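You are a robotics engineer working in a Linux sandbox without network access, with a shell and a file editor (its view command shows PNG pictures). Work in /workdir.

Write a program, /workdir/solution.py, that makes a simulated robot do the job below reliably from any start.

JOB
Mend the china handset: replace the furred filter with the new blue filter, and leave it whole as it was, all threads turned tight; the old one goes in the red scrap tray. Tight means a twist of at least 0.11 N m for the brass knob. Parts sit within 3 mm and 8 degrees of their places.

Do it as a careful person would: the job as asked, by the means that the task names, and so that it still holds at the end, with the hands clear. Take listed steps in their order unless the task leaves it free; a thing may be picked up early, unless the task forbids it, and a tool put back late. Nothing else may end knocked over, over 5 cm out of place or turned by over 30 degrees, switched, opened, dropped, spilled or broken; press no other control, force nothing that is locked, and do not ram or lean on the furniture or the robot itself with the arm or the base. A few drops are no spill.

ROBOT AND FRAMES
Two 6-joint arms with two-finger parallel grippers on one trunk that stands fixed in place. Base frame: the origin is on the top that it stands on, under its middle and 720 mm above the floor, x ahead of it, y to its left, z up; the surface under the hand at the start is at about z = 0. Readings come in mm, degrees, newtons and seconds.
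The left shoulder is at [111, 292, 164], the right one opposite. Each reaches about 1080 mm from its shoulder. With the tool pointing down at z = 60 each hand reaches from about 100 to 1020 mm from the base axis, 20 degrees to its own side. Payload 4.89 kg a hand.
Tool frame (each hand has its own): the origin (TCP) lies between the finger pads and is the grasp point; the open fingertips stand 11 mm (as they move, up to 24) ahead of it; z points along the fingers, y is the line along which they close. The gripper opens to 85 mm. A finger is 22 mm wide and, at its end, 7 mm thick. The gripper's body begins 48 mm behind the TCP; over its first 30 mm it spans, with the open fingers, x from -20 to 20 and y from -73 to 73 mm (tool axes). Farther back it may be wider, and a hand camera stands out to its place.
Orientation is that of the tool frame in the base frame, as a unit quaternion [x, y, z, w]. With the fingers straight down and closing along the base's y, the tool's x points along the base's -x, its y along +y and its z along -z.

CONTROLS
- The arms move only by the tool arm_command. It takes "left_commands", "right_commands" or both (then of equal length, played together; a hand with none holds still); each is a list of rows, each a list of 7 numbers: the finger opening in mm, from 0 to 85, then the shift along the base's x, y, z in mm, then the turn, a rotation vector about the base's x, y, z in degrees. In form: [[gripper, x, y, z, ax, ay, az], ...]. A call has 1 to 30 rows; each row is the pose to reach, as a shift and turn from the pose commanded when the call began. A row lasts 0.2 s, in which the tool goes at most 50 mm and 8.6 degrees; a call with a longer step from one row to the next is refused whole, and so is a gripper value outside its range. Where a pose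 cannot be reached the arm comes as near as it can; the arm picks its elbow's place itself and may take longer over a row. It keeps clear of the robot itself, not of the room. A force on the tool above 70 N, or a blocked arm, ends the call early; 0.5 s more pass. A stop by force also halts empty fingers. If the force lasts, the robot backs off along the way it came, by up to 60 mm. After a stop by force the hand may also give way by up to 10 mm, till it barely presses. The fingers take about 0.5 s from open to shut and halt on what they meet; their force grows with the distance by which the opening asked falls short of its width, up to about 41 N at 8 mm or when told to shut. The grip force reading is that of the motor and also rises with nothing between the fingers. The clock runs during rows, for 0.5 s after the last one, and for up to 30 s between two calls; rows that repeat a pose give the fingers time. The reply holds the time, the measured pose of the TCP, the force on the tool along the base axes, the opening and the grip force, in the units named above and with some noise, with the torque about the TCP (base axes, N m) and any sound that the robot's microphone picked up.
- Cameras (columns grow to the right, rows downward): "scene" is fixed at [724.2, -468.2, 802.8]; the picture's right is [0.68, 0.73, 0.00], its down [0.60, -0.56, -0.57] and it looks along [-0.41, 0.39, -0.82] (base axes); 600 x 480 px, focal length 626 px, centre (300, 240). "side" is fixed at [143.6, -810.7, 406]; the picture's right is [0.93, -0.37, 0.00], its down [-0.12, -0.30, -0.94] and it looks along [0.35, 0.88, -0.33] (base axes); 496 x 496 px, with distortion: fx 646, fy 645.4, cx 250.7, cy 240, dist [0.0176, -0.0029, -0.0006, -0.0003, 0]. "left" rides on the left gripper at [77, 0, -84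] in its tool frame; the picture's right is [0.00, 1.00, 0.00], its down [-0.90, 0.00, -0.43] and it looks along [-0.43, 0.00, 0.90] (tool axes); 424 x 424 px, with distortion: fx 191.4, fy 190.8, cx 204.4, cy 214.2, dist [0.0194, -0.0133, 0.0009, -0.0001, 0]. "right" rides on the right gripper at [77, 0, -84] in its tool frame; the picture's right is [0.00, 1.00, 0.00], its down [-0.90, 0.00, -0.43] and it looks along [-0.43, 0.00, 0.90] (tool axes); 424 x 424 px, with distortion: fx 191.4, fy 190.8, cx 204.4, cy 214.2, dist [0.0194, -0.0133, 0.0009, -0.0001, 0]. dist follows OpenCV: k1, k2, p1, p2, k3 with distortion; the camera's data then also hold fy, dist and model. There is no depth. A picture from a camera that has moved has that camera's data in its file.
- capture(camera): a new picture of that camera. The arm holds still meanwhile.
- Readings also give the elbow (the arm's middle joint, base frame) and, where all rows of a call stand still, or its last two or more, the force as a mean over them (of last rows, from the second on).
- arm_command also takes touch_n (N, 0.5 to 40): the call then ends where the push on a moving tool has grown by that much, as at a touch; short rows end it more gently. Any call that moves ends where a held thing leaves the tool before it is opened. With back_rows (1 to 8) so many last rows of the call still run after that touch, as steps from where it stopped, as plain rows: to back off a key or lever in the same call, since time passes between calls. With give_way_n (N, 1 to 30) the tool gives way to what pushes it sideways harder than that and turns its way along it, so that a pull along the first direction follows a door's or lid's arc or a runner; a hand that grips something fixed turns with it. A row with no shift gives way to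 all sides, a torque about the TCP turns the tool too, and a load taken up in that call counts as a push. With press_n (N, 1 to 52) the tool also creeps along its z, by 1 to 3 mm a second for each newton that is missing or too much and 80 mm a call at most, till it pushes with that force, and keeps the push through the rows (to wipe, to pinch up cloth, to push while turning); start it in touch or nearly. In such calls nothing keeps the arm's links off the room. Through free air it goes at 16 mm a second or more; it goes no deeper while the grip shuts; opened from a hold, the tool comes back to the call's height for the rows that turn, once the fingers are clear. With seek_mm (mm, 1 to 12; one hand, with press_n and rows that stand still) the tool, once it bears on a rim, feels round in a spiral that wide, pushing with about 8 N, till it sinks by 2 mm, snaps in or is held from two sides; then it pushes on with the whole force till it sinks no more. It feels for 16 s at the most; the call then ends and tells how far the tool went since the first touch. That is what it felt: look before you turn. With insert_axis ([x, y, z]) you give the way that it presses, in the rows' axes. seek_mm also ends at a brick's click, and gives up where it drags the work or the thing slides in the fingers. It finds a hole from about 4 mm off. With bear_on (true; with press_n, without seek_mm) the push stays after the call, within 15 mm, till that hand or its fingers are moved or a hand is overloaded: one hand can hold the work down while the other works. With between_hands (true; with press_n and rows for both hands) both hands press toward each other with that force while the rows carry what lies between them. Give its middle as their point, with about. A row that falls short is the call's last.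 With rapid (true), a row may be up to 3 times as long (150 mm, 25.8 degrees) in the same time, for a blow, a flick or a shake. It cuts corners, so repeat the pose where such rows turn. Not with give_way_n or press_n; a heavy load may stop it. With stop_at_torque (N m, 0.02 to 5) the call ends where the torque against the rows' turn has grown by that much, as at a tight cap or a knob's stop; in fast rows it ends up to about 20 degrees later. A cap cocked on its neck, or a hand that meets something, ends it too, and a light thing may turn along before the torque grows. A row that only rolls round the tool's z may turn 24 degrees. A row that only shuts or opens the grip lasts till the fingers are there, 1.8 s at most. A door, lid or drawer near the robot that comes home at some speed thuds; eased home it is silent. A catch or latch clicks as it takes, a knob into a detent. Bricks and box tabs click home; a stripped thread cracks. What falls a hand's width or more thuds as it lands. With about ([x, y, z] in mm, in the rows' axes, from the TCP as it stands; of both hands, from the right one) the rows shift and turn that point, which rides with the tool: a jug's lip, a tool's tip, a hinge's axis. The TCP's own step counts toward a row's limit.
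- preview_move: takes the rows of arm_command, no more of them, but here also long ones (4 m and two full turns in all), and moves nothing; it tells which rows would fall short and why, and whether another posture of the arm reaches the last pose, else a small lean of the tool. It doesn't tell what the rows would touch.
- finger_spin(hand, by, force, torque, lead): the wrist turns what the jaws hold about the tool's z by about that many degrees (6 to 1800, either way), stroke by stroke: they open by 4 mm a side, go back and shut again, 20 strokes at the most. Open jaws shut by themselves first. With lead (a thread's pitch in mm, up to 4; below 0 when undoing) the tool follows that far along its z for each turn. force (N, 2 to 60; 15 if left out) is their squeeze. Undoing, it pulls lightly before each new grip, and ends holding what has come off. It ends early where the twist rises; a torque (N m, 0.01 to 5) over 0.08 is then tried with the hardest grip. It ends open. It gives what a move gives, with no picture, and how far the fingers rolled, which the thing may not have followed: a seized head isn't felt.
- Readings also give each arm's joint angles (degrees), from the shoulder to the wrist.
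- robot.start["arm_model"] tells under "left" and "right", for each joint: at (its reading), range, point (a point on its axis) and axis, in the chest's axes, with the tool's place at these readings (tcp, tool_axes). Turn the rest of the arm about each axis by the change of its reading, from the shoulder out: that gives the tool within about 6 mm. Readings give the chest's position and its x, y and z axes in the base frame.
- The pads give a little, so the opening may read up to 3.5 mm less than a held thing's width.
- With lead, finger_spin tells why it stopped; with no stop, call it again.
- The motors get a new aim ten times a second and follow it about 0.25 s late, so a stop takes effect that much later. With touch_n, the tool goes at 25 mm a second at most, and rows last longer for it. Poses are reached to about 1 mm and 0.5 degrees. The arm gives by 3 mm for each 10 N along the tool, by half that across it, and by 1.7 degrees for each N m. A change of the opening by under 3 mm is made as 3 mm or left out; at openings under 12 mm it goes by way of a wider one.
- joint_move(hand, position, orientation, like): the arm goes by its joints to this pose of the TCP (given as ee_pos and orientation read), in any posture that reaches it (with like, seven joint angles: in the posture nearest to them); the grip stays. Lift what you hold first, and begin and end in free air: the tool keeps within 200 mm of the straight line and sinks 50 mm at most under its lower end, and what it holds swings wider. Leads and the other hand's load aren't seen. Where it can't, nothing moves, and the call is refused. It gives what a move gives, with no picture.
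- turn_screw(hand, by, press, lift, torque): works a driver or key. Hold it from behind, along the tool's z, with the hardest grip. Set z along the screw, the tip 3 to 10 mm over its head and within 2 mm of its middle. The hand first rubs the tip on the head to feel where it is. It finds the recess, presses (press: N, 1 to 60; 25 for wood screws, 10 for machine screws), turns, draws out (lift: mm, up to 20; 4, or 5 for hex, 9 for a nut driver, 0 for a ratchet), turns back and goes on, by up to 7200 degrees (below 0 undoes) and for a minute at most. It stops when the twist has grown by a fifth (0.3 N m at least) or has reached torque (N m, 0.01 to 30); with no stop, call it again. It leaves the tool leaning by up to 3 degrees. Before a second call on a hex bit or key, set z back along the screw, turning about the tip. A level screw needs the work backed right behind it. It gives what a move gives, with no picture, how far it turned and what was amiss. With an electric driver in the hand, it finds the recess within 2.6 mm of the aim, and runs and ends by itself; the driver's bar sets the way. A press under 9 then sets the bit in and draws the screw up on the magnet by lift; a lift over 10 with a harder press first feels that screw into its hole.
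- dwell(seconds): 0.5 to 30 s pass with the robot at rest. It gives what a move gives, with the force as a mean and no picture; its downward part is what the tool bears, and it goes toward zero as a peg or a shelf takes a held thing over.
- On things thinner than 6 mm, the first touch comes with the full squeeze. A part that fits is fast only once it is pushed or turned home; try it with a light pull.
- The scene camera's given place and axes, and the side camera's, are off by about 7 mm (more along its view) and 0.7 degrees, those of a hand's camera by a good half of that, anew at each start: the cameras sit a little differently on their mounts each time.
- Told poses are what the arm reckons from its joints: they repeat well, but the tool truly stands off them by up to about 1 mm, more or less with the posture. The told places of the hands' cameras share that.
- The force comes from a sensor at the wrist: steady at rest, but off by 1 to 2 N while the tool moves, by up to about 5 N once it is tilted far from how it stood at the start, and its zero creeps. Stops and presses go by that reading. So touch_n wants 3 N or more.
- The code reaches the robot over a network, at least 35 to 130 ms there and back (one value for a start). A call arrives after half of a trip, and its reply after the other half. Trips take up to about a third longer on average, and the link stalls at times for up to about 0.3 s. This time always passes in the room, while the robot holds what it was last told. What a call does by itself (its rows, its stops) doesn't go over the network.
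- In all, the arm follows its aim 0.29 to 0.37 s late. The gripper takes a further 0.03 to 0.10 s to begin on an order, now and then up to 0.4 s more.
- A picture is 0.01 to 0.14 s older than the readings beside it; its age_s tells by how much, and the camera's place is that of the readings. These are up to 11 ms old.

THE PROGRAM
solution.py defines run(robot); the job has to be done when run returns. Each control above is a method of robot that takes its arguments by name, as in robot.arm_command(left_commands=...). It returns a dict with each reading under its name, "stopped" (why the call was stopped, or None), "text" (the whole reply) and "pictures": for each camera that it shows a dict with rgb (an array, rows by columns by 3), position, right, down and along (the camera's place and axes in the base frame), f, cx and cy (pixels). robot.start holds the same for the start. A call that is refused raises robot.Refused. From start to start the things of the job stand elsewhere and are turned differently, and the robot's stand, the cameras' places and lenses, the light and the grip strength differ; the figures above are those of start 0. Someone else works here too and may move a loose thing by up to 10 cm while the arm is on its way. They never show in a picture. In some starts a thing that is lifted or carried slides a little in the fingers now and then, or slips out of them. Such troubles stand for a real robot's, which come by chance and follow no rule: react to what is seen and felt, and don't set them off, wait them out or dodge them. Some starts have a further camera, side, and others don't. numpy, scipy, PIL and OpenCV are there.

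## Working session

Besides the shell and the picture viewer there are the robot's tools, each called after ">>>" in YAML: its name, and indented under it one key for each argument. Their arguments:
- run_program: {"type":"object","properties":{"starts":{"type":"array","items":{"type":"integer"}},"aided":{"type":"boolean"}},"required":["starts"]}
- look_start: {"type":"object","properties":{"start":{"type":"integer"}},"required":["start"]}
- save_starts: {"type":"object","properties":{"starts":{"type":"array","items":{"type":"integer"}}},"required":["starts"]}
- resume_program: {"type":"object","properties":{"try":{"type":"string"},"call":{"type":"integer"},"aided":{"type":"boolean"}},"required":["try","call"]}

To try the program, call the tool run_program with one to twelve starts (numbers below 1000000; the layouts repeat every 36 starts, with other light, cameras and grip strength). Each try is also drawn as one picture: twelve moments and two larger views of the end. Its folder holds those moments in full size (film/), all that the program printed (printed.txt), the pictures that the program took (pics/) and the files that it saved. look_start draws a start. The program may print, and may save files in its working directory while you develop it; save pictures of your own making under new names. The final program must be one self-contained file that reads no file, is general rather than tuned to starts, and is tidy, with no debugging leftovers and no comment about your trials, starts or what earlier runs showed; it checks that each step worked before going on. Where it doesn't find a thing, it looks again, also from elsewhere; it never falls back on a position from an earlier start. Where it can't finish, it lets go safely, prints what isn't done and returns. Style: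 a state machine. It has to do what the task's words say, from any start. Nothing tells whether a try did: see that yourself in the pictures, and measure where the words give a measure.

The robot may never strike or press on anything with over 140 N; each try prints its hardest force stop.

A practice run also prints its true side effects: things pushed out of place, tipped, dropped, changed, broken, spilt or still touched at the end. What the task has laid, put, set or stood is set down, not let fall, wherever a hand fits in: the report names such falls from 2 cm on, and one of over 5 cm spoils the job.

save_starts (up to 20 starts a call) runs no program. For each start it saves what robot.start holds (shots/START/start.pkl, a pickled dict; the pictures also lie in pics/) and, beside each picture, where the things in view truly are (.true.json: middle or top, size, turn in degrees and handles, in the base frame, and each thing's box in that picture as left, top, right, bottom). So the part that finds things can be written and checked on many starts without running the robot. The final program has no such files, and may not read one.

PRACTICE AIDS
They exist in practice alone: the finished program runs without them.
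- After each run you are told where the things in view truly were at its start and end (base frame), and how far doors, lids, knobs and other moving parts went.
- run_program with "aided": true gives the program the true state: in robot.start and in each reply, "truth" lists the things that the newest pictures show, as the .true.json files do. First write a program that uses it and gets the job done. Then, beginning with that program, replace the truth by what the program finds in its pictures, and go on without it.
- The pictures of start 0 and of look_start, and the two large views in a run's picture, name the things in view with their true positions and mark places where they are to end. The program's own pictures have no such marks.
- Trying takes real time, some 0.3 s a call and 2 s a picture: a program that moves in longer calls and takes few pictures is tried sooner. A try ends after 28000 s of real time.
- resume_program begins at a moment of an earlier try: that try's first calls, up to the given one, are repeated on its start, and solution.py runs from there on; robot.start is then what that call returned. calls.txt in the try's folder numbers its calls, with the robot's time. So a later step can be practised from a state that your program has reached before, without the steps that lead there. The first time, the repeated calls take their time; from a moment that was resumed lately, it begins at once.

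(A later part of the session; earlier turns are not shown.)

View /workdir/pics/ov_scene0.png

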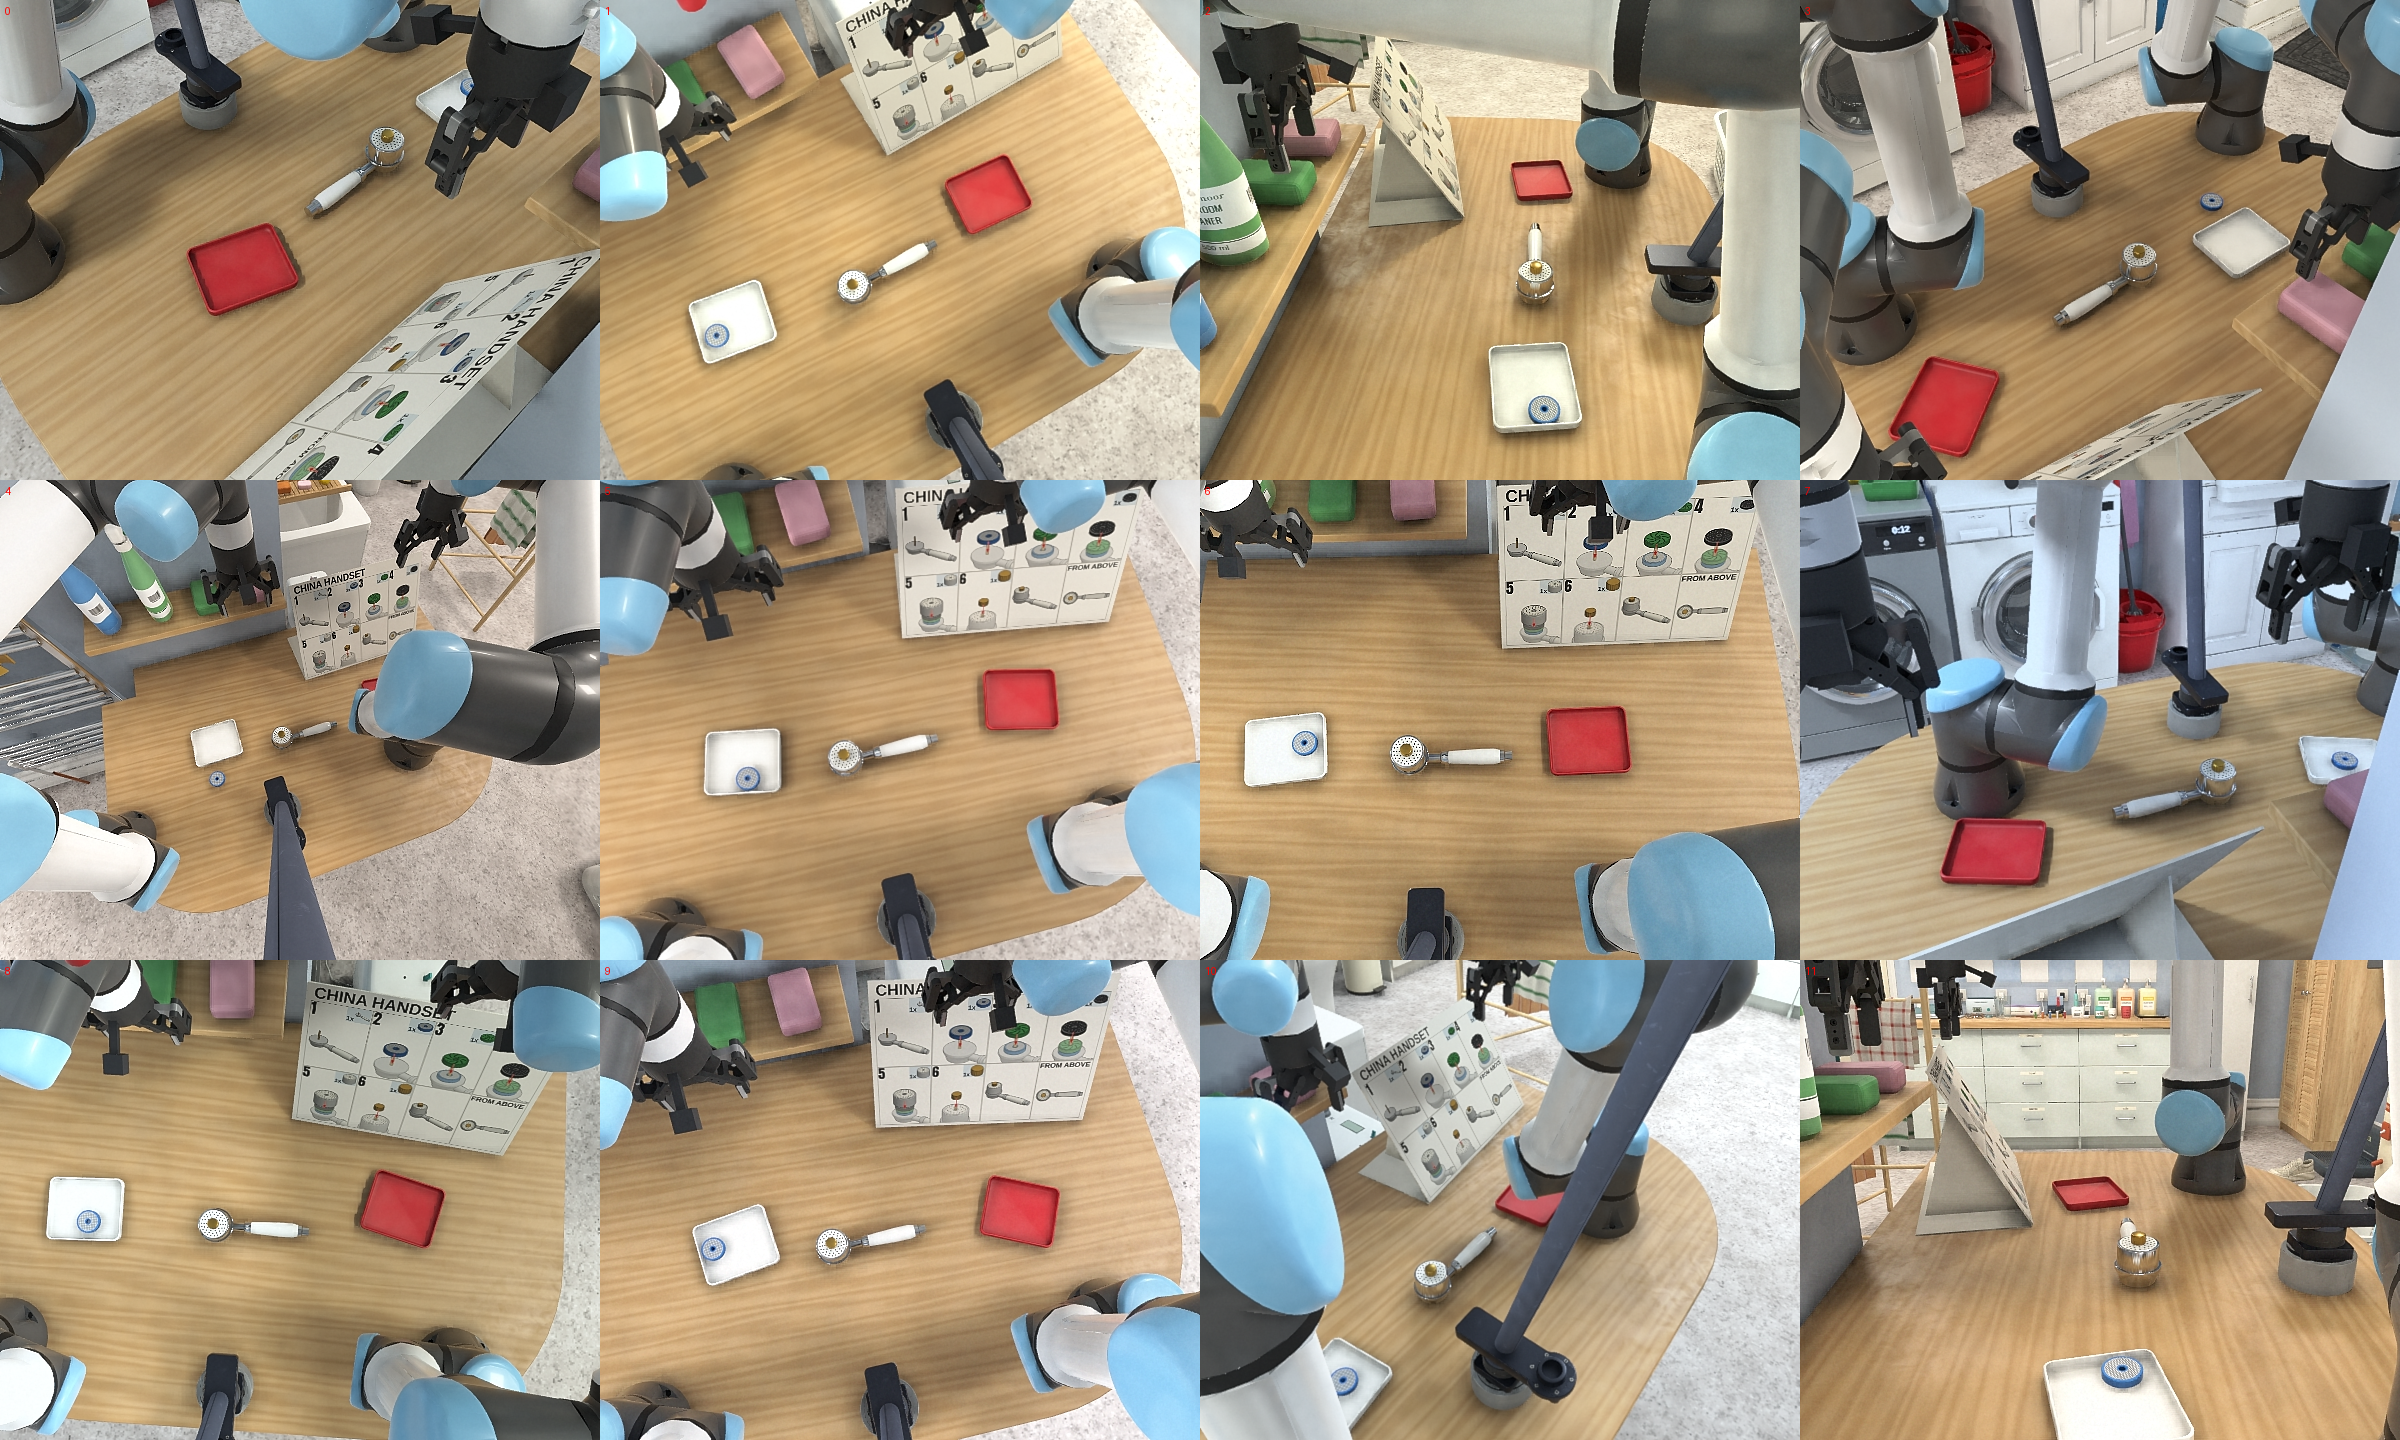

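View /workdir/pics/ov_scene1.png

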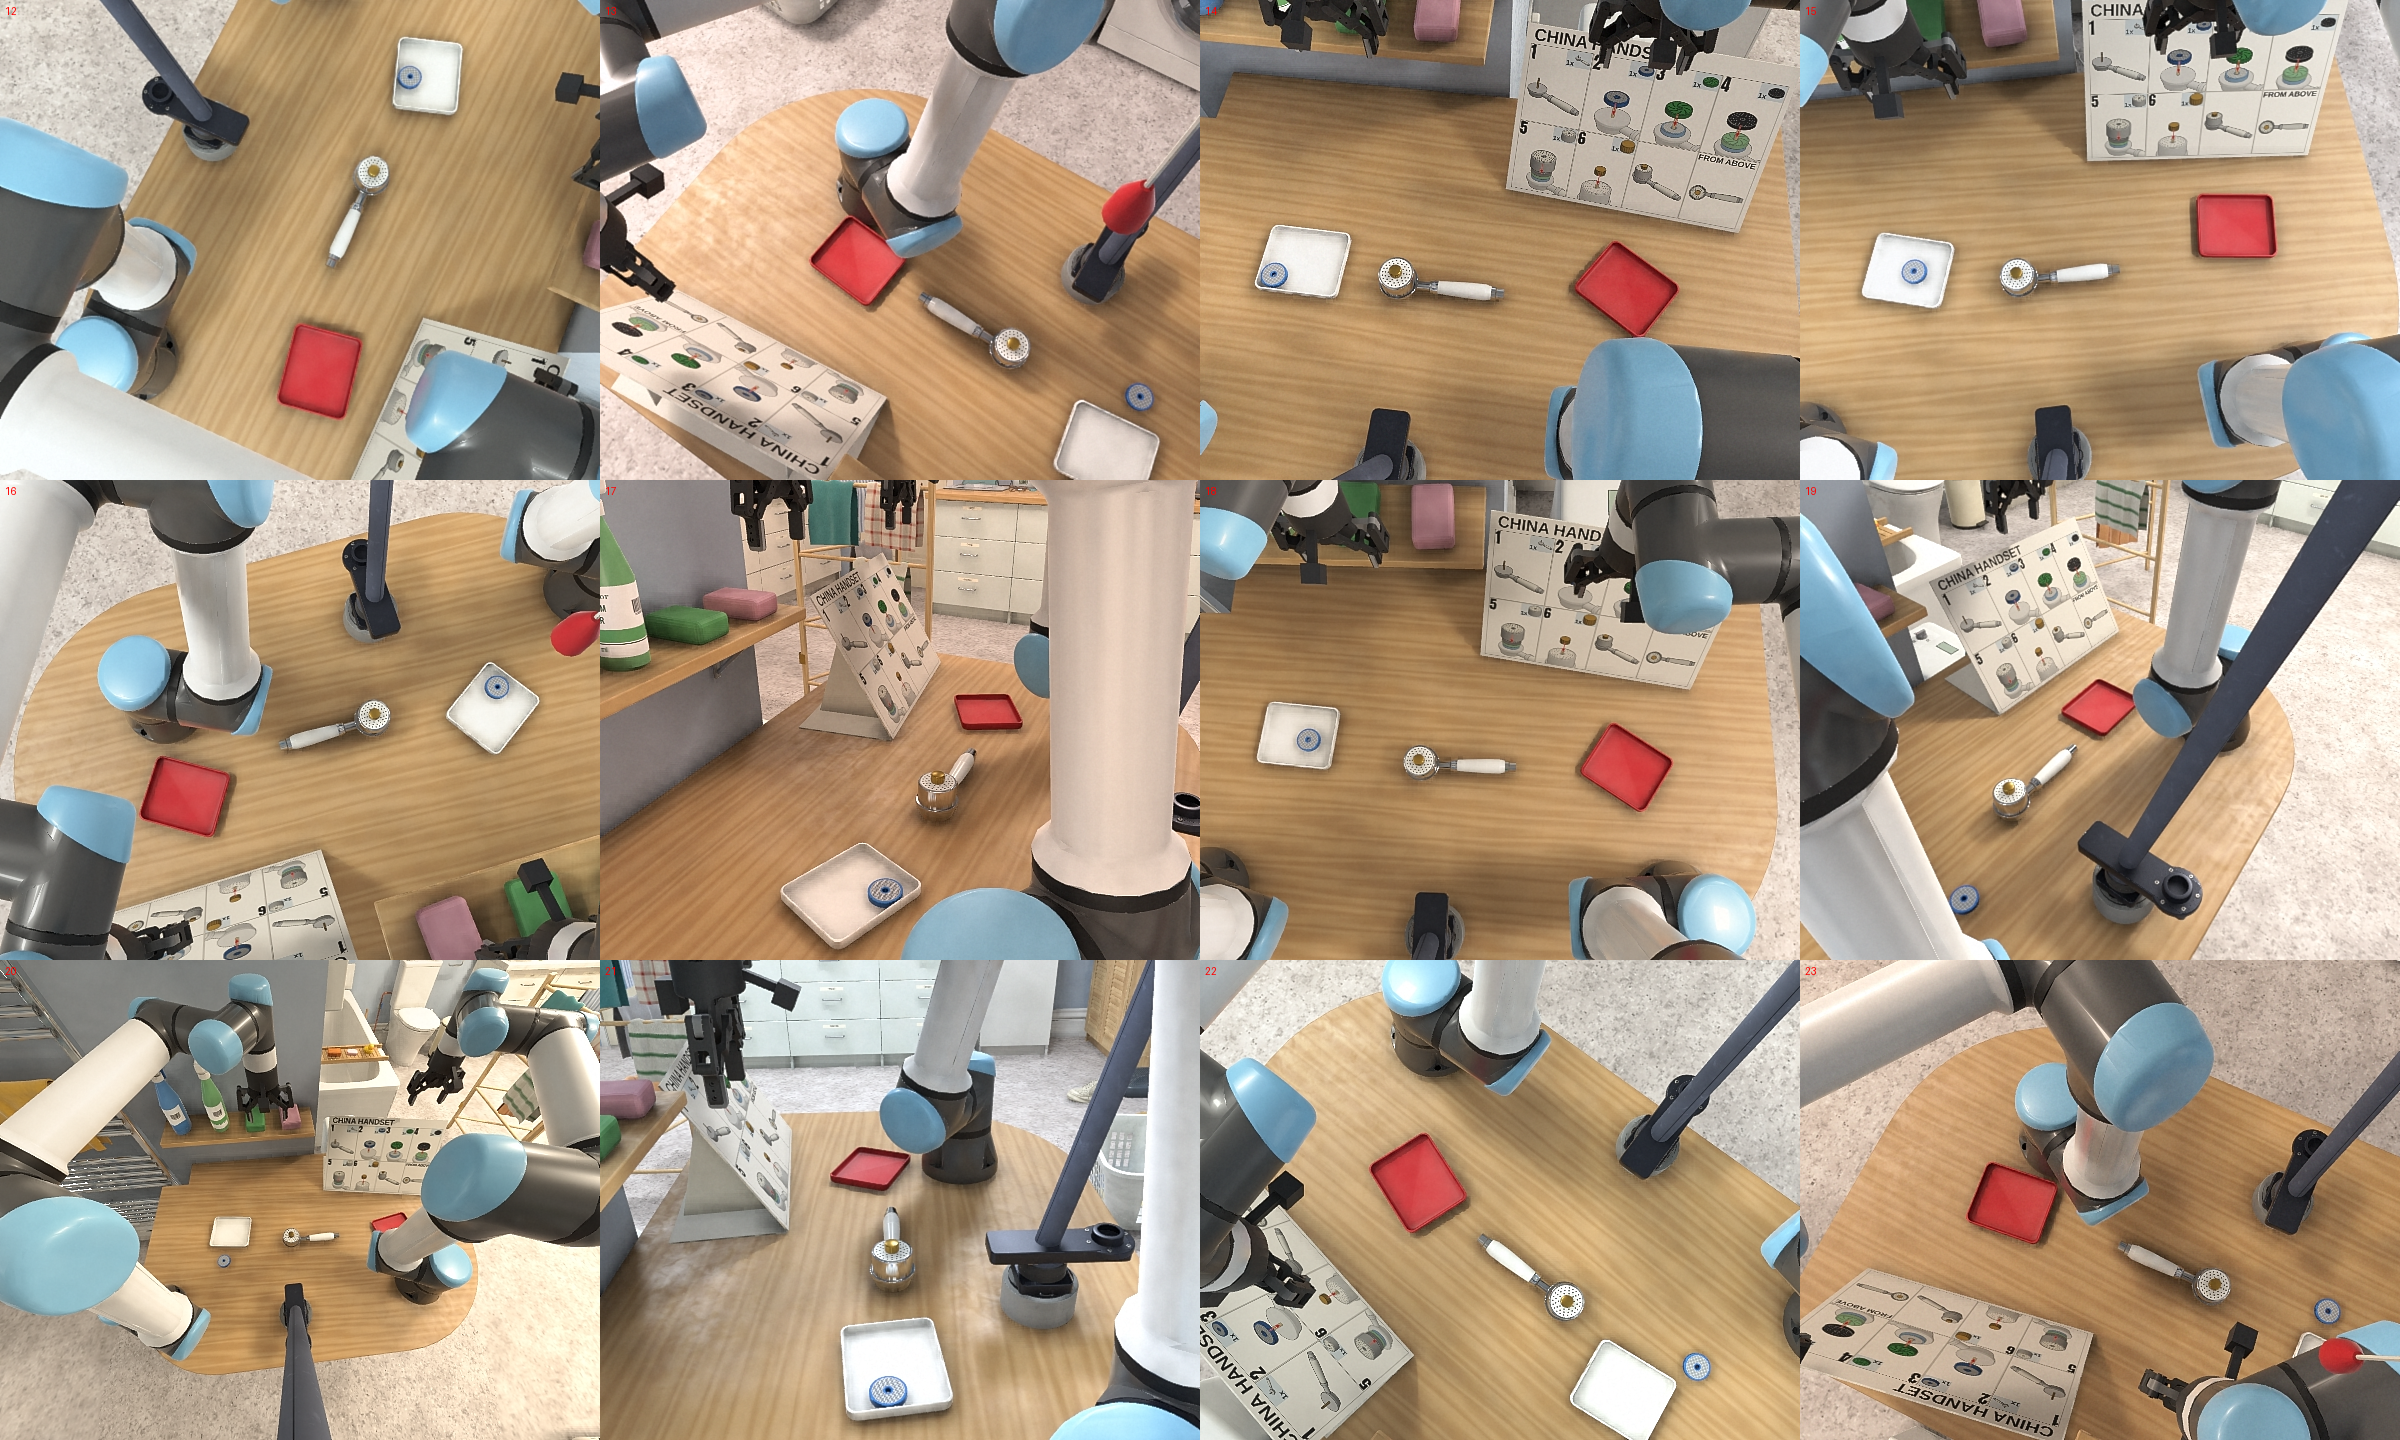

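View /workdir/pics/ov_scene2.png

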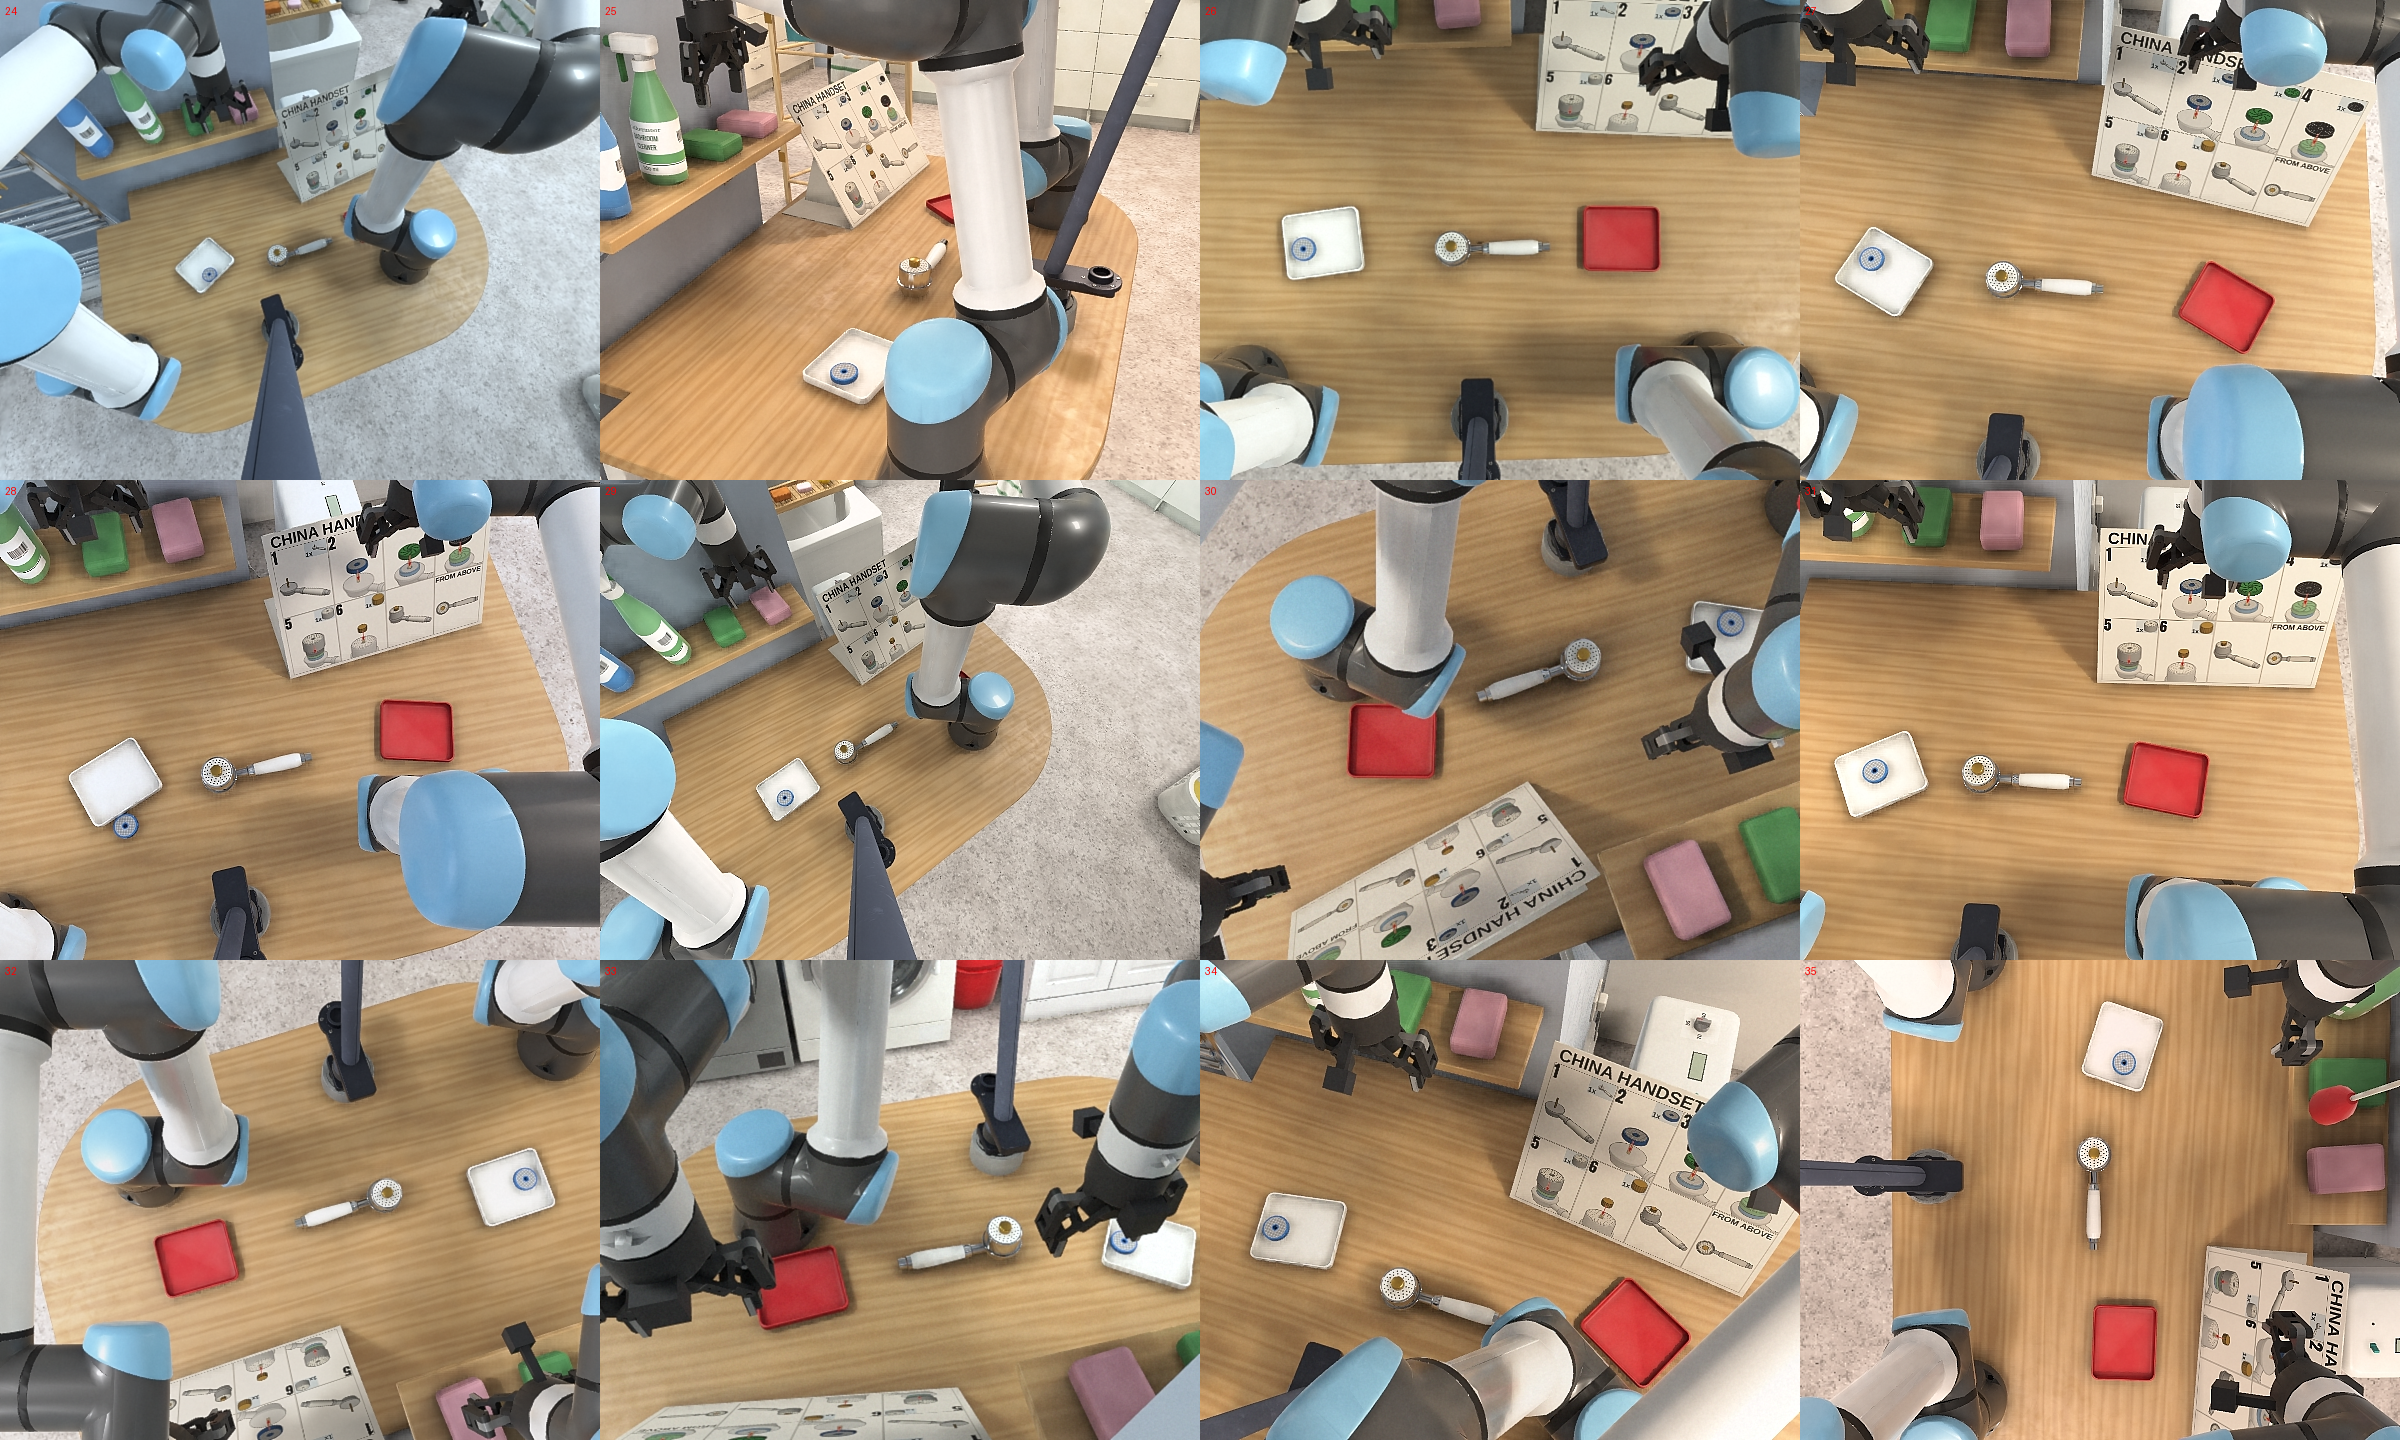

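```bash
cd /workdir; python3 - <<'E'
import json,glob,pickle
for s in range(36):
    T={}
    for f in glob.glob(f'shots/{s}/pics/*.true.json'):
        for t in json.load(open(f))['things']: T[t['name']]=t
    for n in ['cold tap tray','diverter collar','bell shroud','red scrap tray']:
        if n in T: print(s,T[n])
for s in range(36):
    T={}
    for f in glob.glob(f'shots/{s}/pics/*.true.json'):
        for t in json.load(open(f))['things']: T[t['name']]=t
    d=pickle.load(open(f'shots/{s}/start.pkl','rb'))
    p=d['pictures']
    print(s,[T.get(n,{}).get('centre') for n in ['tile sponge','glass cleaner spray']], p['scene']['position'],p['scene']['f'],p['side']['position'],p['side']['f'],p['left']['f'],p['left']['rgb'].shape,p['scene']['rgb'].shape)
E
```

```text
1 {'name': 'red scrap tray', 'centre': [332.0, -274.0, 8.0], 'size': [140.0, 120.0, 16.0], 'yaw': -94.0, 'tilt': 0, 'foot_top_z': [0.0, 16.0], 'box': [-28, -8, 10, 80]}
4 {'name': 'red scrap tray', 'centre': [248.0, -433.0, 8.0], 'size': [140.0, 120.0, 16.0], 'yaw': -97.0, 'tilt': 0, 'foot_top_z': [0.0, 16.0], 'box': [-31, 44, 55, 126]}
5 {'name': 'red scrap tray', 'centre': [335.0, -312.0, 8.0], 'size': [140.0, 120.0, 16.0], 'yaw': -103.0, 'tilt': 0, 'foot_top_z': [0.0, 16.0], 'box': [-31, 58, 36, 136]}
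6 {'name': 'red scrap tray', 'centre': [324.0, -268.0, 8.0], 'size': [140.0, 120.0, 16.0], 'yaw': -89.0, 'tilt': 0, 'foot_top_z': [0.0, 16.0]}
9 {'name': 'red scrap tray', 'centre': [292.0, -322.0, 8.0], 'size': [140.0, 120.0, 16.0], 'yaw': -115.0, 'tilt': 0, 'foot_top_z': [0.0, 16.0], 'box': [-31, 39, 21, 121]}
10 {'name': 'red scrap tray', 'centre': [192.0, -369.0, 8.0], 'size': [140.0, 120.0, 16.0], 'yaw': -84.0, 'tilt': 0, 'foot_top_z': [0.0, 16.0], 'box': [-29, -16, 54, 93]}
11 {'name': 'red scrap tray', 'centre': [305.0, -351.0, 8.0], 'size': [140.0, 120.0, 16.0], 'yaw': -76.0, 'tilt': 0, 'foot_top_z': [0.0, 16.0], 'box': [-27, 11, -5, 56]}
12 {'name': 'red scrap tray', 'centre': [357.0, -304.0, 8.0], 'size': [140.0, 120.0, 16.0], 'yaw': -79.0, 'tilt': 0, 'foot_top_z': [0.0, 16.0], 'box': [-29, 15, 5, 88]}
13 {'name': 'red scrap tray', 'centre': [200.0, -366.0, 8.0], 'size': [140.0, 120.0, 16.0], 'yaw': -95.0, 'tilt': 0, 'foot_top_z': [0.0, 16.0]}
14 {'name': 'red scrap tray', 'centre': [334.0, -339.0, 8.0], 'size': [140.0, 120.0, 16.0], 'yaw': -124.0, 'tilt': 0, 'foot_top_z': [0.0, 16.0], 'box': [-31, 48, 34, 139]}
15 {'name': 'red scrap tray', 'centre': [355.0, -356.0, 8.0], 'size': [140.0, 120.0, 16.0], 'yaw': -97.0, 'tilt': 0, 'foot_top_z': [0.0, 16.0], 'box': [-31, 72, 21, 142]}
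16 {'name': 'red scrap tray', 'centre': [239.0, -424.0, 8.0], 'size': [140.0, 120.0, 16.0], 'yaw': -121.0, 'tilt': 0, 'foot_top_z': [0.0, 16.0]}
18 {'name': 'red scrap tray', 'centre': [305.0, -344.0, 8.0], 'size': [140.0, 120.0, 16.0], 'yaw': -122.0, 'tilt': 0, 'foot_top_z': [0.0, 16.0]}
19 {'name': 'red scrap tray', 'centre': [281.0, -319.0, 8.0], 'size': [140.0, 120.0, 16.0], 'yaw': -90.0, 'tilt': 0, 'foot_top_z': [0.0, 16.0]}
21 {'name': 'red scrap tray', 'centre': [235.0, -409.0, 8.0], 'size': [140.0, 120.0, 16.0], 'yaw': -113.0, 'tilt': 0, 'foot_top_z': [0.0, 16.0], 'box': [-31, 27, 32, 127]}
22 {'name': 'red scrap tray', 'centre': [287.0, -277.0, 8.0], 'size': [140.0, 120.0, 16.0], 'yaw': -110.0, 'tilt': 0, 'foot_top_z': [0.0, 16.0], 'box': [-28, -2, -8, 72]}
26 {'name': 'red scrap tray', 'centre': [309.0, -268.0, 8.0], 'size': [140.0, 120.0, 16.0], 'yaw': -92.0, 'tilt': 0, 'foot_top_z': [0.0, 16.0], 'box': [-28, -7, 4, 70]}
27 {'name': 'red scrap tray', 'centre': [284.0, -358.0, 8.0], 'size': [140.0, 120.0, 16.0], 'yaw': -117.0, 'tilt': 0, 'foot_top_z': [0.0, 16.0]}
28 {'name': 'cold tap tray', 'centre': [408.0, -470.0, -122.0], 'size': [240.0, 220.0, 16.0], 'yaw': -90.0, 'tilt': 0, 'foot_top_z': [-130.0, -114.0]}
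28 {'name': 'diverter collar', 'centre': [476.0, -542.0, -119.0], 'size': [32.0, 32.0, 14.0], 'yaw': -90.0, 'tilt': 0, 'foot_top_z': [-126.0, -112.0]}
28 {'name': 'bell shroud', 'centre': [410.0, -530.0, -107.0], 'size': [44.0, 44.0, 37.0], 'yaw': -90.0, 'tilt': 0, 'foot_top_z': [-126.0, -89.0]}
28 {'name': 'red scrap tray', 'centre': [253.0, -397.0, 8.0], 'size': [140.0, 120.0, 16.0], 'yaw': -106.0, 'tilt': 0, 'foot_top_z': [0.0, 16.0], 'box': [-23, 3, -15, 29]}
29 {'name': 'red scrap tray', 'centre': [235.0, -449.0, 8.0], 'size': [140.0, 120.0, 16.0], 'yaw': -82.0, 'tilt': 0, 'foot_top_z': [0.0, 16.0]}
30 {'name': 'red scrap tray', 'centre': [220.0, -389.0, 8.0], 'size': [140.0, 120.0, 16.0], 'yaw': -110.0, 'tilt': 0, 'foot_top_z': [0.0, 16.0], 'box': [-30, 22, 42, 116]}
31 {'name': 'red scrap tray', 'centre': [313.0, -287.0, 8.0], 'size': [140.0, 120.0, 16.0], 'yaw': -99.0, 'tilt': 0, 'foot_top_z': [0.0, 16.0], 'box': [-29, -3, 14, 81]}
32 {'name': 'red scrap tray', 'centre': [252.0, -383.0, 8.0], 'size': [140.0, 120.0, 16.0], 'yaw': -92.0, 'tilt': 0, 'foot_top_z': [0.0, 16.0], 'box': [-22, -12, 17, 18]}
33 {'name': 'red scrap tray', 'centre': [200.0, -398.0, 8.0], 'size': [140.0, 120.0, 16.0], 'yaw': -87.0, 'tilt': 0, 'foot_top_z': [0.0, 16.0], 'box': [-30, -2, 52, 99]}
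34 {'name': 'red scrap tray', 'centre': [242.0, -436.0, 8.0], 'size': [140.0, 120.0, 16.0], 'yaw': -120.0, 'tilt': 0, 'foot_top_z': [0.0, 16.0], 'box': [-31, 37, 30, 130]}
35 {'name': 'red scrap tray', 'centre': [356.0, -312.0, 8.0], 'size': [140.0, 120.0, 16.0], 'yaw': -92.0, 'tilt': 0, 'foot_top_z': [0.0, 16.0], 'box': [-30, 48, -6, 109]}
0 [[650.0, 110.0, 277.0], [661.0, 480.0, 374.0]] [ 724.2 -468.2  802.8] 625.7 [ 143.6 -810.7  406. ] 646.0 191.4 (424, 424, 3) (480, 600, 3)
1 [[650.0, 10.0, 277.0], [661.0, 380.0, 374.0]] [ 158.2   20.5 1099.5] 571.9 [-40.5 725.7 505.8] 631.3 191.4 (424, 424, 3) (480, 600, 3)
2 [[600.0, -40.0, 277.0], [611.0, 330.0, 374.0]] [271.8 631.8 641.2] 536.4 [  124.9 -1024.3   442. ] 396.6 191.4 (424, 424, 3) (480, 600, 3)
3 [[600.0, -40.0, 277.0], None] [ 810.8 -543.8  874.6] 659.4 [ -23.1 1078.1  501.6] 682.8 191.4 (424, 424, 3) (480, 600, 3)
4 [[550.0, -90.0, 277.0], [561.0, 280.0, 374.0]] [-101.   -19.6  833. ] 280.2 [368.5 663.1 391.3] 641.7 191.4 (424, 424, 3) (480, 600, 3)
5 [[650.0, 10.0, 277.0], [661.0, 380.0, 374.0]] [  91.7  -11.4 1033.8] 552.7 [ 75.5 712.3 383.8] 614.4 191.4 (424, 424, 3) (480, 600, 3)
6 [[650.0, 10.0, 277.0], [661.0, 380.0, 374.0]] [  17.7 -121.3 1042.4] 610.8 [-52.2 651.  526.6] 642.0 191.4 (424, 424, 3) (480, 600, 3)
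7 [[550.0, -90.0, 277.0], [561.0, 280.0, 374.0]] [ 894.8 -496.6  702.5] 637.1 [ -551.3 -1114.2   644.3] 678.1 191.4 (424, 424, 3) (480, 600, 3)
8 [[650.0, 10.0, 277.0], [661.0, 380.0, 374.0]] [ 239.2 -113.4 1080.1] 554.1 [  93.2 -870.7  485.5] 619.2 191.4 (424, 424, 3) (480, 600, 3)
9 [[650.0, 10.0, 277.0], [661.0, 380.0, 374.0]] [  86.1  -26.5 1054.1] 556.9 [112.1 780.2 322.2] 617.6 191.4 (424, 424, 3) (480, 600, 3)
10 [[550.0, -90.0, 277.0], [561.0, 280.0, 374.0]] [-237.2  337.5  792.5] 540.0 [308.4 684.8 338.5] 649.7 191.4 (424, 424, 3) (480, 600, 3)
11 [[600.0, -40.0, 277.0], [611.0, 330.0, 374.0]] [341.4 729.4 393.2] 601.3 [  235.9 -1047.4   393.4] 453.7 191.4 (424, 424, 3) (480, 600, 3)
12 [[650.0, 10.0, 277.0], None] [ 312.7 -292.4 1059. ] 595.5 [-47.6 635.7 530.3] 565.8 191.4 (424, 424, 3) (480, 600, 3)
13 [[550.0, -90.0, 277.0], [561.0, 280.0, 374.0]] [ 475.8  -82.2 1017.4] 591.0 [-189.9 -179.  1316.6] 682.8 191.4 (424, 424, 3) (480, 600, 3)
14 [[650.0, 10.0, 277.0], [661.0, 380.0, 374.0]] [ -82.1 -170.4 1016.5] 641.0 [  58.4 -944.8  366.6] 592.1 191.4 (424, 424, 3) (480, 600, 3)
15 [[650.0, 10.0, 277.0], [661.0, 380.0, 374.0]] [  25.6  -73.9 1032.5] 593.8 [ 76.6 719.8 438. ] 631.2 191.4 (424, 424, 3) (480, 600, 3)
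16 [[550.0, -90.0, 277.0], None] [ 390.7 -226.5 1058.3] 570.0 [-126.9  246.5  863.4] 466.9 191.4 (424, 424, 3) (480, 600, 3)
17 [[600.0, -40.0, 277.0], [611.0, 330.0, 374.0]] [ 13.8 670.9 524.7] 581.3 [-154.7 -321.  1411.4] 655.9 191.4 (424, 424, 3) (480, 600, 3)
18 [[650.0, 10.0, 277.0], [661.0, 380.0, 374.0]] [ 140.1 -110.3 1023.7] 538.9 [   7.9 -827.9  446.8] 555.5 191.4 (424, 424, 3) (480, 600, 3)
19 [[600.0, -40.0, 277.0], [611.0, 330.0, 374.0]] [-176.7  315.   722. ] 479.9 [ 731.  -855.7  411.5] 603.8 191.4 (424, 424, 3) (480, 600, 3)
20 [[600.0, -40.0, 277.0], [611.0, 330.0, 374.0]] [-88.   -8.2 842.2] 238.4 [479.3 736.  373.3] 653.0 191.4 (424, 424, 3) (480, 600, 3)
21 [[550.0, -90.0, 277.0], None] [195.  639.3 537.8] 583.9 [-387.7  398.3  539. ] 640.5 191.4 (424, 424, 3) (480, 600, 3)
22 [[650.0, 10.0, 277.0], [661.0, 380.0, 374.0]] [ 352.   -55.1 1067.2] 619.2 [ -33.  -875.1  372. ] 682.8 191.4 (424, 424, 3) (480, 600, 3)
23 [[550.0, -90.0, 277.0], [561.0, 280.0, 374.0]] [ 372.1 -194.8 1114.9] 620.1 [-1002.6 -1880.5   825.6] 682.8 191.4 (424, 424, 3) (480, 600, 3)
24 [[550.0, -90.0, 277.0], [561.0, 280.0, 374.0]] [-101.4  -21.3  833.1] 280.7 [252.7 709.  393.4] 591.2 191.4 (424, 424, 3) (480, 600, 3)
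25 [[600.0, -40.0, 277.0], [611.0, 330.0, 374.0]] [-121.7  974.1  688. ] 659.4 [ -905.  -1254.3   520.1] 682.8 191.4 (424, 424, 3) (480, 600, 3)
26 [[650.0, 10.0, 277.0], [661.0, 380.0, 374.0]] [ 175.6  -50.6 1095.3] 597.7 [ -57.5 -840.7  529.6] 606.0 191.4 (424, 424, 3) (480, 600, 3)
27 [[650.0, 10.0, 277.0], [661.0, 380.0, 374.0]] [  99.1 -127.5 1036.9] 584.5 [187.4 791.  362.6] 528.6 191.4 (424, 424, 3) (480, 600, 3)
28 [[600.0, -40.0, 277.0], [611.0, 330.0, 374.0]] [  -6.8  -96.6 1006.5] 536.3 [  -21.4 -1334.3   388.8] 682.8 191.4 (424, 424, 3) (480, 600, 3)
29 [[550.0, -90.0, 277.0], [561.0, 280.0, 374.0]] [-107.7  -35.1  833.7] 295.4 [  638.8 -1047.9   356.6] 682.8 191.4 (424, 424, 3) (480, 600, 3)
30 [[550.0, -90.0, 277.0], [561.0, 280.0, 374.0]] [ 435.2 -273.  1068.7] 659.4 [-1062.1 -1908.1   557.5] 682.8 191.4 (424, 424, 3) (480, 600, 3)
31 [[650.0, 10.0, 277.0], [661.0, 380.0, 374.0]] [ -12.1 -172.7 1042.8] 601.5 [362.2 761.5 395.1] 543.8 191.4 (424, 424, 3) (480, 600, 3)
32 [[600.0, -40.0, 277.0], [611.0, 330.0, 374.0]] [ 343.1 -200.9 1084.2] 560.5 [  94.5 -868.   649.3] 505.3 191.4 (424, 424, 3) (480, 600, 3)
33 [[550.0, -90.0, 277.0], None] [ 693.3 -340.4  885. ] 605.5 [ 45.5 653.1 379.8] 624.6 191.4 (424, 424, 3) (480, 600, 3)
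34 [[550.0, -90.0, 277.0], [561.0, 280.0, 374.0]] [ -11.8 -297.5 1031.6] 637.3 [ -684.  -1020.    359.7] 682.8 191.4 (424, 424, 3) (480, 600, 3)
35 [[650.0, 10.0, 277.0], [661.0, 380.0, 374.0]] [ 284.8  -13.3 1072. ] 560.9 [ 28.5 674.2 469.9] 620.8 191.4 (424, 424, 3) (480, 600, 3)
```

```bash
mkdir -p /workdir/dev; cd /workdir; cat > dev/base.py <<'E'
import numpy as np, cv2, math, pickle
from scipy.spatial.transform import Rotation as Rot
from PIL import Image

DOWN = Rot.from_quat([0, 1, 0, 0])
def down(yaw=0., pitch=0.):
    return Rot.from_euler('z', yaw, degrees=True) * Rot.from_euler('y', pitch, degrees=True) * DOWN

class R:
    def __init__(s, robot):
        s.r = robot; s.last = robot.start
        s.grip = {h: min(85., robot.start[h + '_gripper_width']) for h in ('left', 'right')}
        s.n = 0
    def pos(s, h): return np.array(s.last[h + '_ee_pos'], float)
    def rot(s, h): return Rot.from_quat(s.last[h + '_orientation'])
    def upd(s, o, tag='', h=None):
        s.last = {**s.last, **o}
        hs = [h] if h else ['left', 'right']
        print(tag, 't', o.get('time'), 'stopped', o.get('stopped'), list(o.get('pictures', {})))
        for h in hs:
            print('   ', h, *[s.last.get(h + k) for k in ('_ee_pos', '_orientation', '_contact_force', '_torque', '_gripper_width', '_grasp_force', '_joint angles')])
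        extra = [l for l in o['text'].split('\n') if not l.startswith(('left_', 'right_', 'time', 'chest'))]
        if extra: print('    >>', extra)
        return o
    def rows(s, h, p=None, r=None, g=None, step=40., astep=8.):
        d = np.zeros(3) if p is None else np.array(p, float) - s.pos(h)
        w = np.zeros(3) if r is None else (r * s.rot(h).inv()).as_rotvec(degrees=True)
        if g is not None: s.grip[h] = g
        n = max(1, math.ceil(np.linalg.norm(d) / step), math.ceil(np.linalg.norm(w) / astep))
        return [[s.grip[h], *(d * k / n), *(w * k / n)] for k in range(1, n + 1)]
    def move(s, h, p=None, r=None, g=None, step=40., astep=8., hold=1, **kw):
        rows = s.rows(h, p, r, g, step, astep)
        rows = rows + [rows[-1]] * hold
        assert len(rows) <= 30, len(rows)
        return s.upd(s.r.arm_command(**{h + '_commands': [[float(x) for x in q] for q in rows]}, **kw), f'move {p} {kw}', h)
    def rel(s, h, d, **kw):
        return s.move(h, s.pos(h) + np.array(d), **kw)
    def cap(s, c, name=None):
        o = s.r.capture(camera=c)
        s.last = {**s.last, **o}
        p = o['pictures'][c]
        if name:
            pickle.dump({'pic': p, 'read': {k: v for k, v in o.items() if k != 'pictures'}}, open(name + '.pkl', 'wb'))
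        return p
E
cat > dev/e1.py <<'E'
def run(robot):
    r = R(robot)
    print([t['name'] for t in robot.start['truth']])
    r.move('right', [400, -130, 330], down())
    r.move('right', [400, -100, 230], down(0,-35))
    r.cap('right','leaf1')
    r.move('right', [450, -80, 200], down(0,-35))
    r.cap('right','leaf2')
    r.move('right', [450, -260, 200], down(0,-35))
    r.cap('right','leaf3')
    r.move('right', [330, -250, 250], down())
    r.move('left', [330, 142, 300], down())
    r.cap('left','h1')
    r.move('left', [330, 142, 150], down())
    r.cap('left','h2')
    r.move('left', [298, 142, 100], down())
    r.cap('left','h3')
    r.move('left', [298, 142, 200], down())
    r.move('left', [230, 142, 120], down(0,-30))
    r.move('left', [260, 142, 90], down(0,-30))
    r.cap('left','h4')
    r.move('left', [298, 142, 200], down())
    r.move('left', [288, 397, 150], down())
    r.cap('left','f1')
    r.move('left', [288, 397, 50], down())
    r.cap('left','f2')
E
cat dev/base.py dev/e1.py > solution.py
```

```text
(no output)
```

>>> run_program:
  starts: [0]
  aided: true

```text
start 0: the program ran to its end; ended at 25 s after 23 calls; force stops 0; side effects: none; picture: runs/003_start0/film.png
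truly, at the start (base frame, mm): china handset body middle [298.0, 70.0, 33.0], turned -90.0 degrees; blue filter middle [288.0, 397.0, 9.0], turned 180.0 degrees; spray rose middle [298.0, 142.0, 42.0], turned -90.0 degrees; brass knob middle [298.0, 142.0, 64.0], turned -90.0 degrees; scrap top [305.0, -176.0, 4.0], turned -110.0 degrees; glass cleaner spray middle [661.0, 480.0, 374.0], turned -180.0 degrees; bathroom cleaner spray middle [661.0, 350.0, 374.0], turned -180.0 degrees; tile sponge middle [650.0, 110.0, 277.0]; bathroom cleaner trigger middle [693.0, 350.0, 437.0], turned to -0.0 degrees (shut 0.0, open 22.0); cleaning sponge middle [650.0, 230.0, 277.0]; handset leaflet middle [622.0, -180.0, 133.0], turned -90.0 degrees; white spares tray middle [303.0, 352.0, 8.0], turned -95.0 degrees
truly, at the end (base frame, mm): china handset body middle [298.0, 70.0, 33.0], turned -90.0 degrees; blue filter middle [288.0, 397.0, 9.0], turned 180.0 degrees; spray rose middle [298.0, 142.0, 42.0], turned -90.0 degrees; brass knob middle [298.0, 142.0, 64.0], turned -90.0 degrees; scrap top [305.0, -176.0, 4.0], turned -110.0 degrees; white spares tray middle [303.0, 352.0, 8.0], turned -95.0 degrees; red scrap tray middle [305.0, -176.0, 8.0], turned -110.0 degrees; handset leaflet middle [622.0, -180.0, 133.0], turned -90.0 degrees
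truly, parts that move: bathroom cleaner trigger turns from 0 (shut) to 22 (open) degrees: -0 at the start, -0 to -0 on the way, -0 at the end
25.0, 97.0, 90.1, 6.8]
    >> ["right joints allow a turn about the tool's z of: [160.0, -180.0]"]
move [330, 142, 300] {} t 11.9 stopped None []
    left [329.6, 141.4, 300.3] [0.0, 1.0, 0.0, 0.0] [1.1, 0.1, -0.4] [-0.01, 0.16, 0.01] 85.1 0.0 [25.7, -17.4, 0.0, 111.4, 94.0, 90.0, 25.7]
    >> ["left joints allow a turn about the tool's z of: [200.0, -150.0]"]
move [330, 142, 150] {} t 13.7 stopped None []
    left [330.5, 142.6, 149.8] [0.0, 1.0, 0.0, 0.0] [0.5, -0.4, 0.0] [0.05, 0.05, 0.01] 85.1 0.0 [25.5, -10.8, 0.0, 129.7, 118.9, 90.0, 25.4]
    >> ["left joints allow a turn about the tool's z of: [200.0, -150.0]"]
move [298, 142, 100] {} t 15.1 stopped None []
    left [297.5, 141.9, 100.1] [0.0, 1.0, 0.0, 0.0] [1.1, 0.5, -0.1] [-0.06, 0.15, 0.0] 85.1 0.0 [28.0, -9.3, 0.0, 137.3, 128.1, 90.0, 28.0]
    >> ["left joints allow a turn about the tool's z of: [200.0, -140.0]"]
move [298, 142, 200] {} t 16.6 stopped None []
    left [298.0, 141.8, 199.8] [0.0, 1.0, -0.001, 0.0] [0.1, 0.0, -0.6] [0.01, 0.0, -0.01] 85.1 0.1 [27.9, -17.9, 0.0, 126.7, 108.9, 90.0, 27.9]
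    >> ["left joints allow a turn about the tool's z of: [200.0, -140.0]"]
move [230, 142, 120] {} t 18.3 stopped None []
    left [230.3, 141.7, 119.7] [-0.001, 0.966, 0.0, 0.258] [-0.5, -1.0, 0.2] [0.12, -0.03, 0.08] 85.1 0.0 [51.6, -17.2, 0.0, 151.5, 153.9, 113.0, 47.7]
    >> ["left joints allow a turn about the tool's z of: [220.0, -120.0]"]
move [260, 142, 90] {} t 19.6 stopped None []
    left [260.2, 142.3, 90.3] [0.002, 0.966, 0.0, 0.26] [-1.0, -0.4, 0.5] [0.04, -0.06, 0.04] 85.1 0.0 [46.5, -8.2, 0.0, 153.4, 166.9, 111.3, 42.2]
    >> ["left joints allow a turn about the tool's z of: [210.0, -130.0]"]
move [298, 142, 200] {} t 21.4 stopped None []
    left [297.3, 141.9, 200.2] [0.0, 1.0, 0.001, -0.001] [0.4, 0.0, 0.1] [0.0, 0.05, 0.0] 85.1 0.1 [28.0, -17.9, 0.0, 126.6, 108.6, 90.1, 28.1]
    >> ["left joints allow a turn about the tool's z of: [200.0, -140.0]"]
move [288, 397, 150] {} t 23.7 stopped None []
    left [288.5, 396.8, 150.0] [0.0, 1.0, 0.001, 0.0] [0.1, 0.2, 0.4] [-0.03, -0.01, 0.01] 85.1 0.0 [-29.8, -44.5, 0.0, 145.6, 101.1, 90.1, -29.7]
    >> ["left joints allow a turn about the tool's z of: [140.0, -200.0]"]
move [288, 397, 50] {} t 25.3 stopped None []
    left [287.9, 397.5, 50.8] [0.0, 1.0, -0.001, 0.002] [0.9, 0.0, 0.0] [0.01, 0.13, 0.01] 85.1 0.0 [-30.3, -33.8, 0.0, 158.7, 125.0, 89.8, -30.3]
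    >> ["left joints allow a turn about the tool's z of: [140.0, 0.0]"]
```

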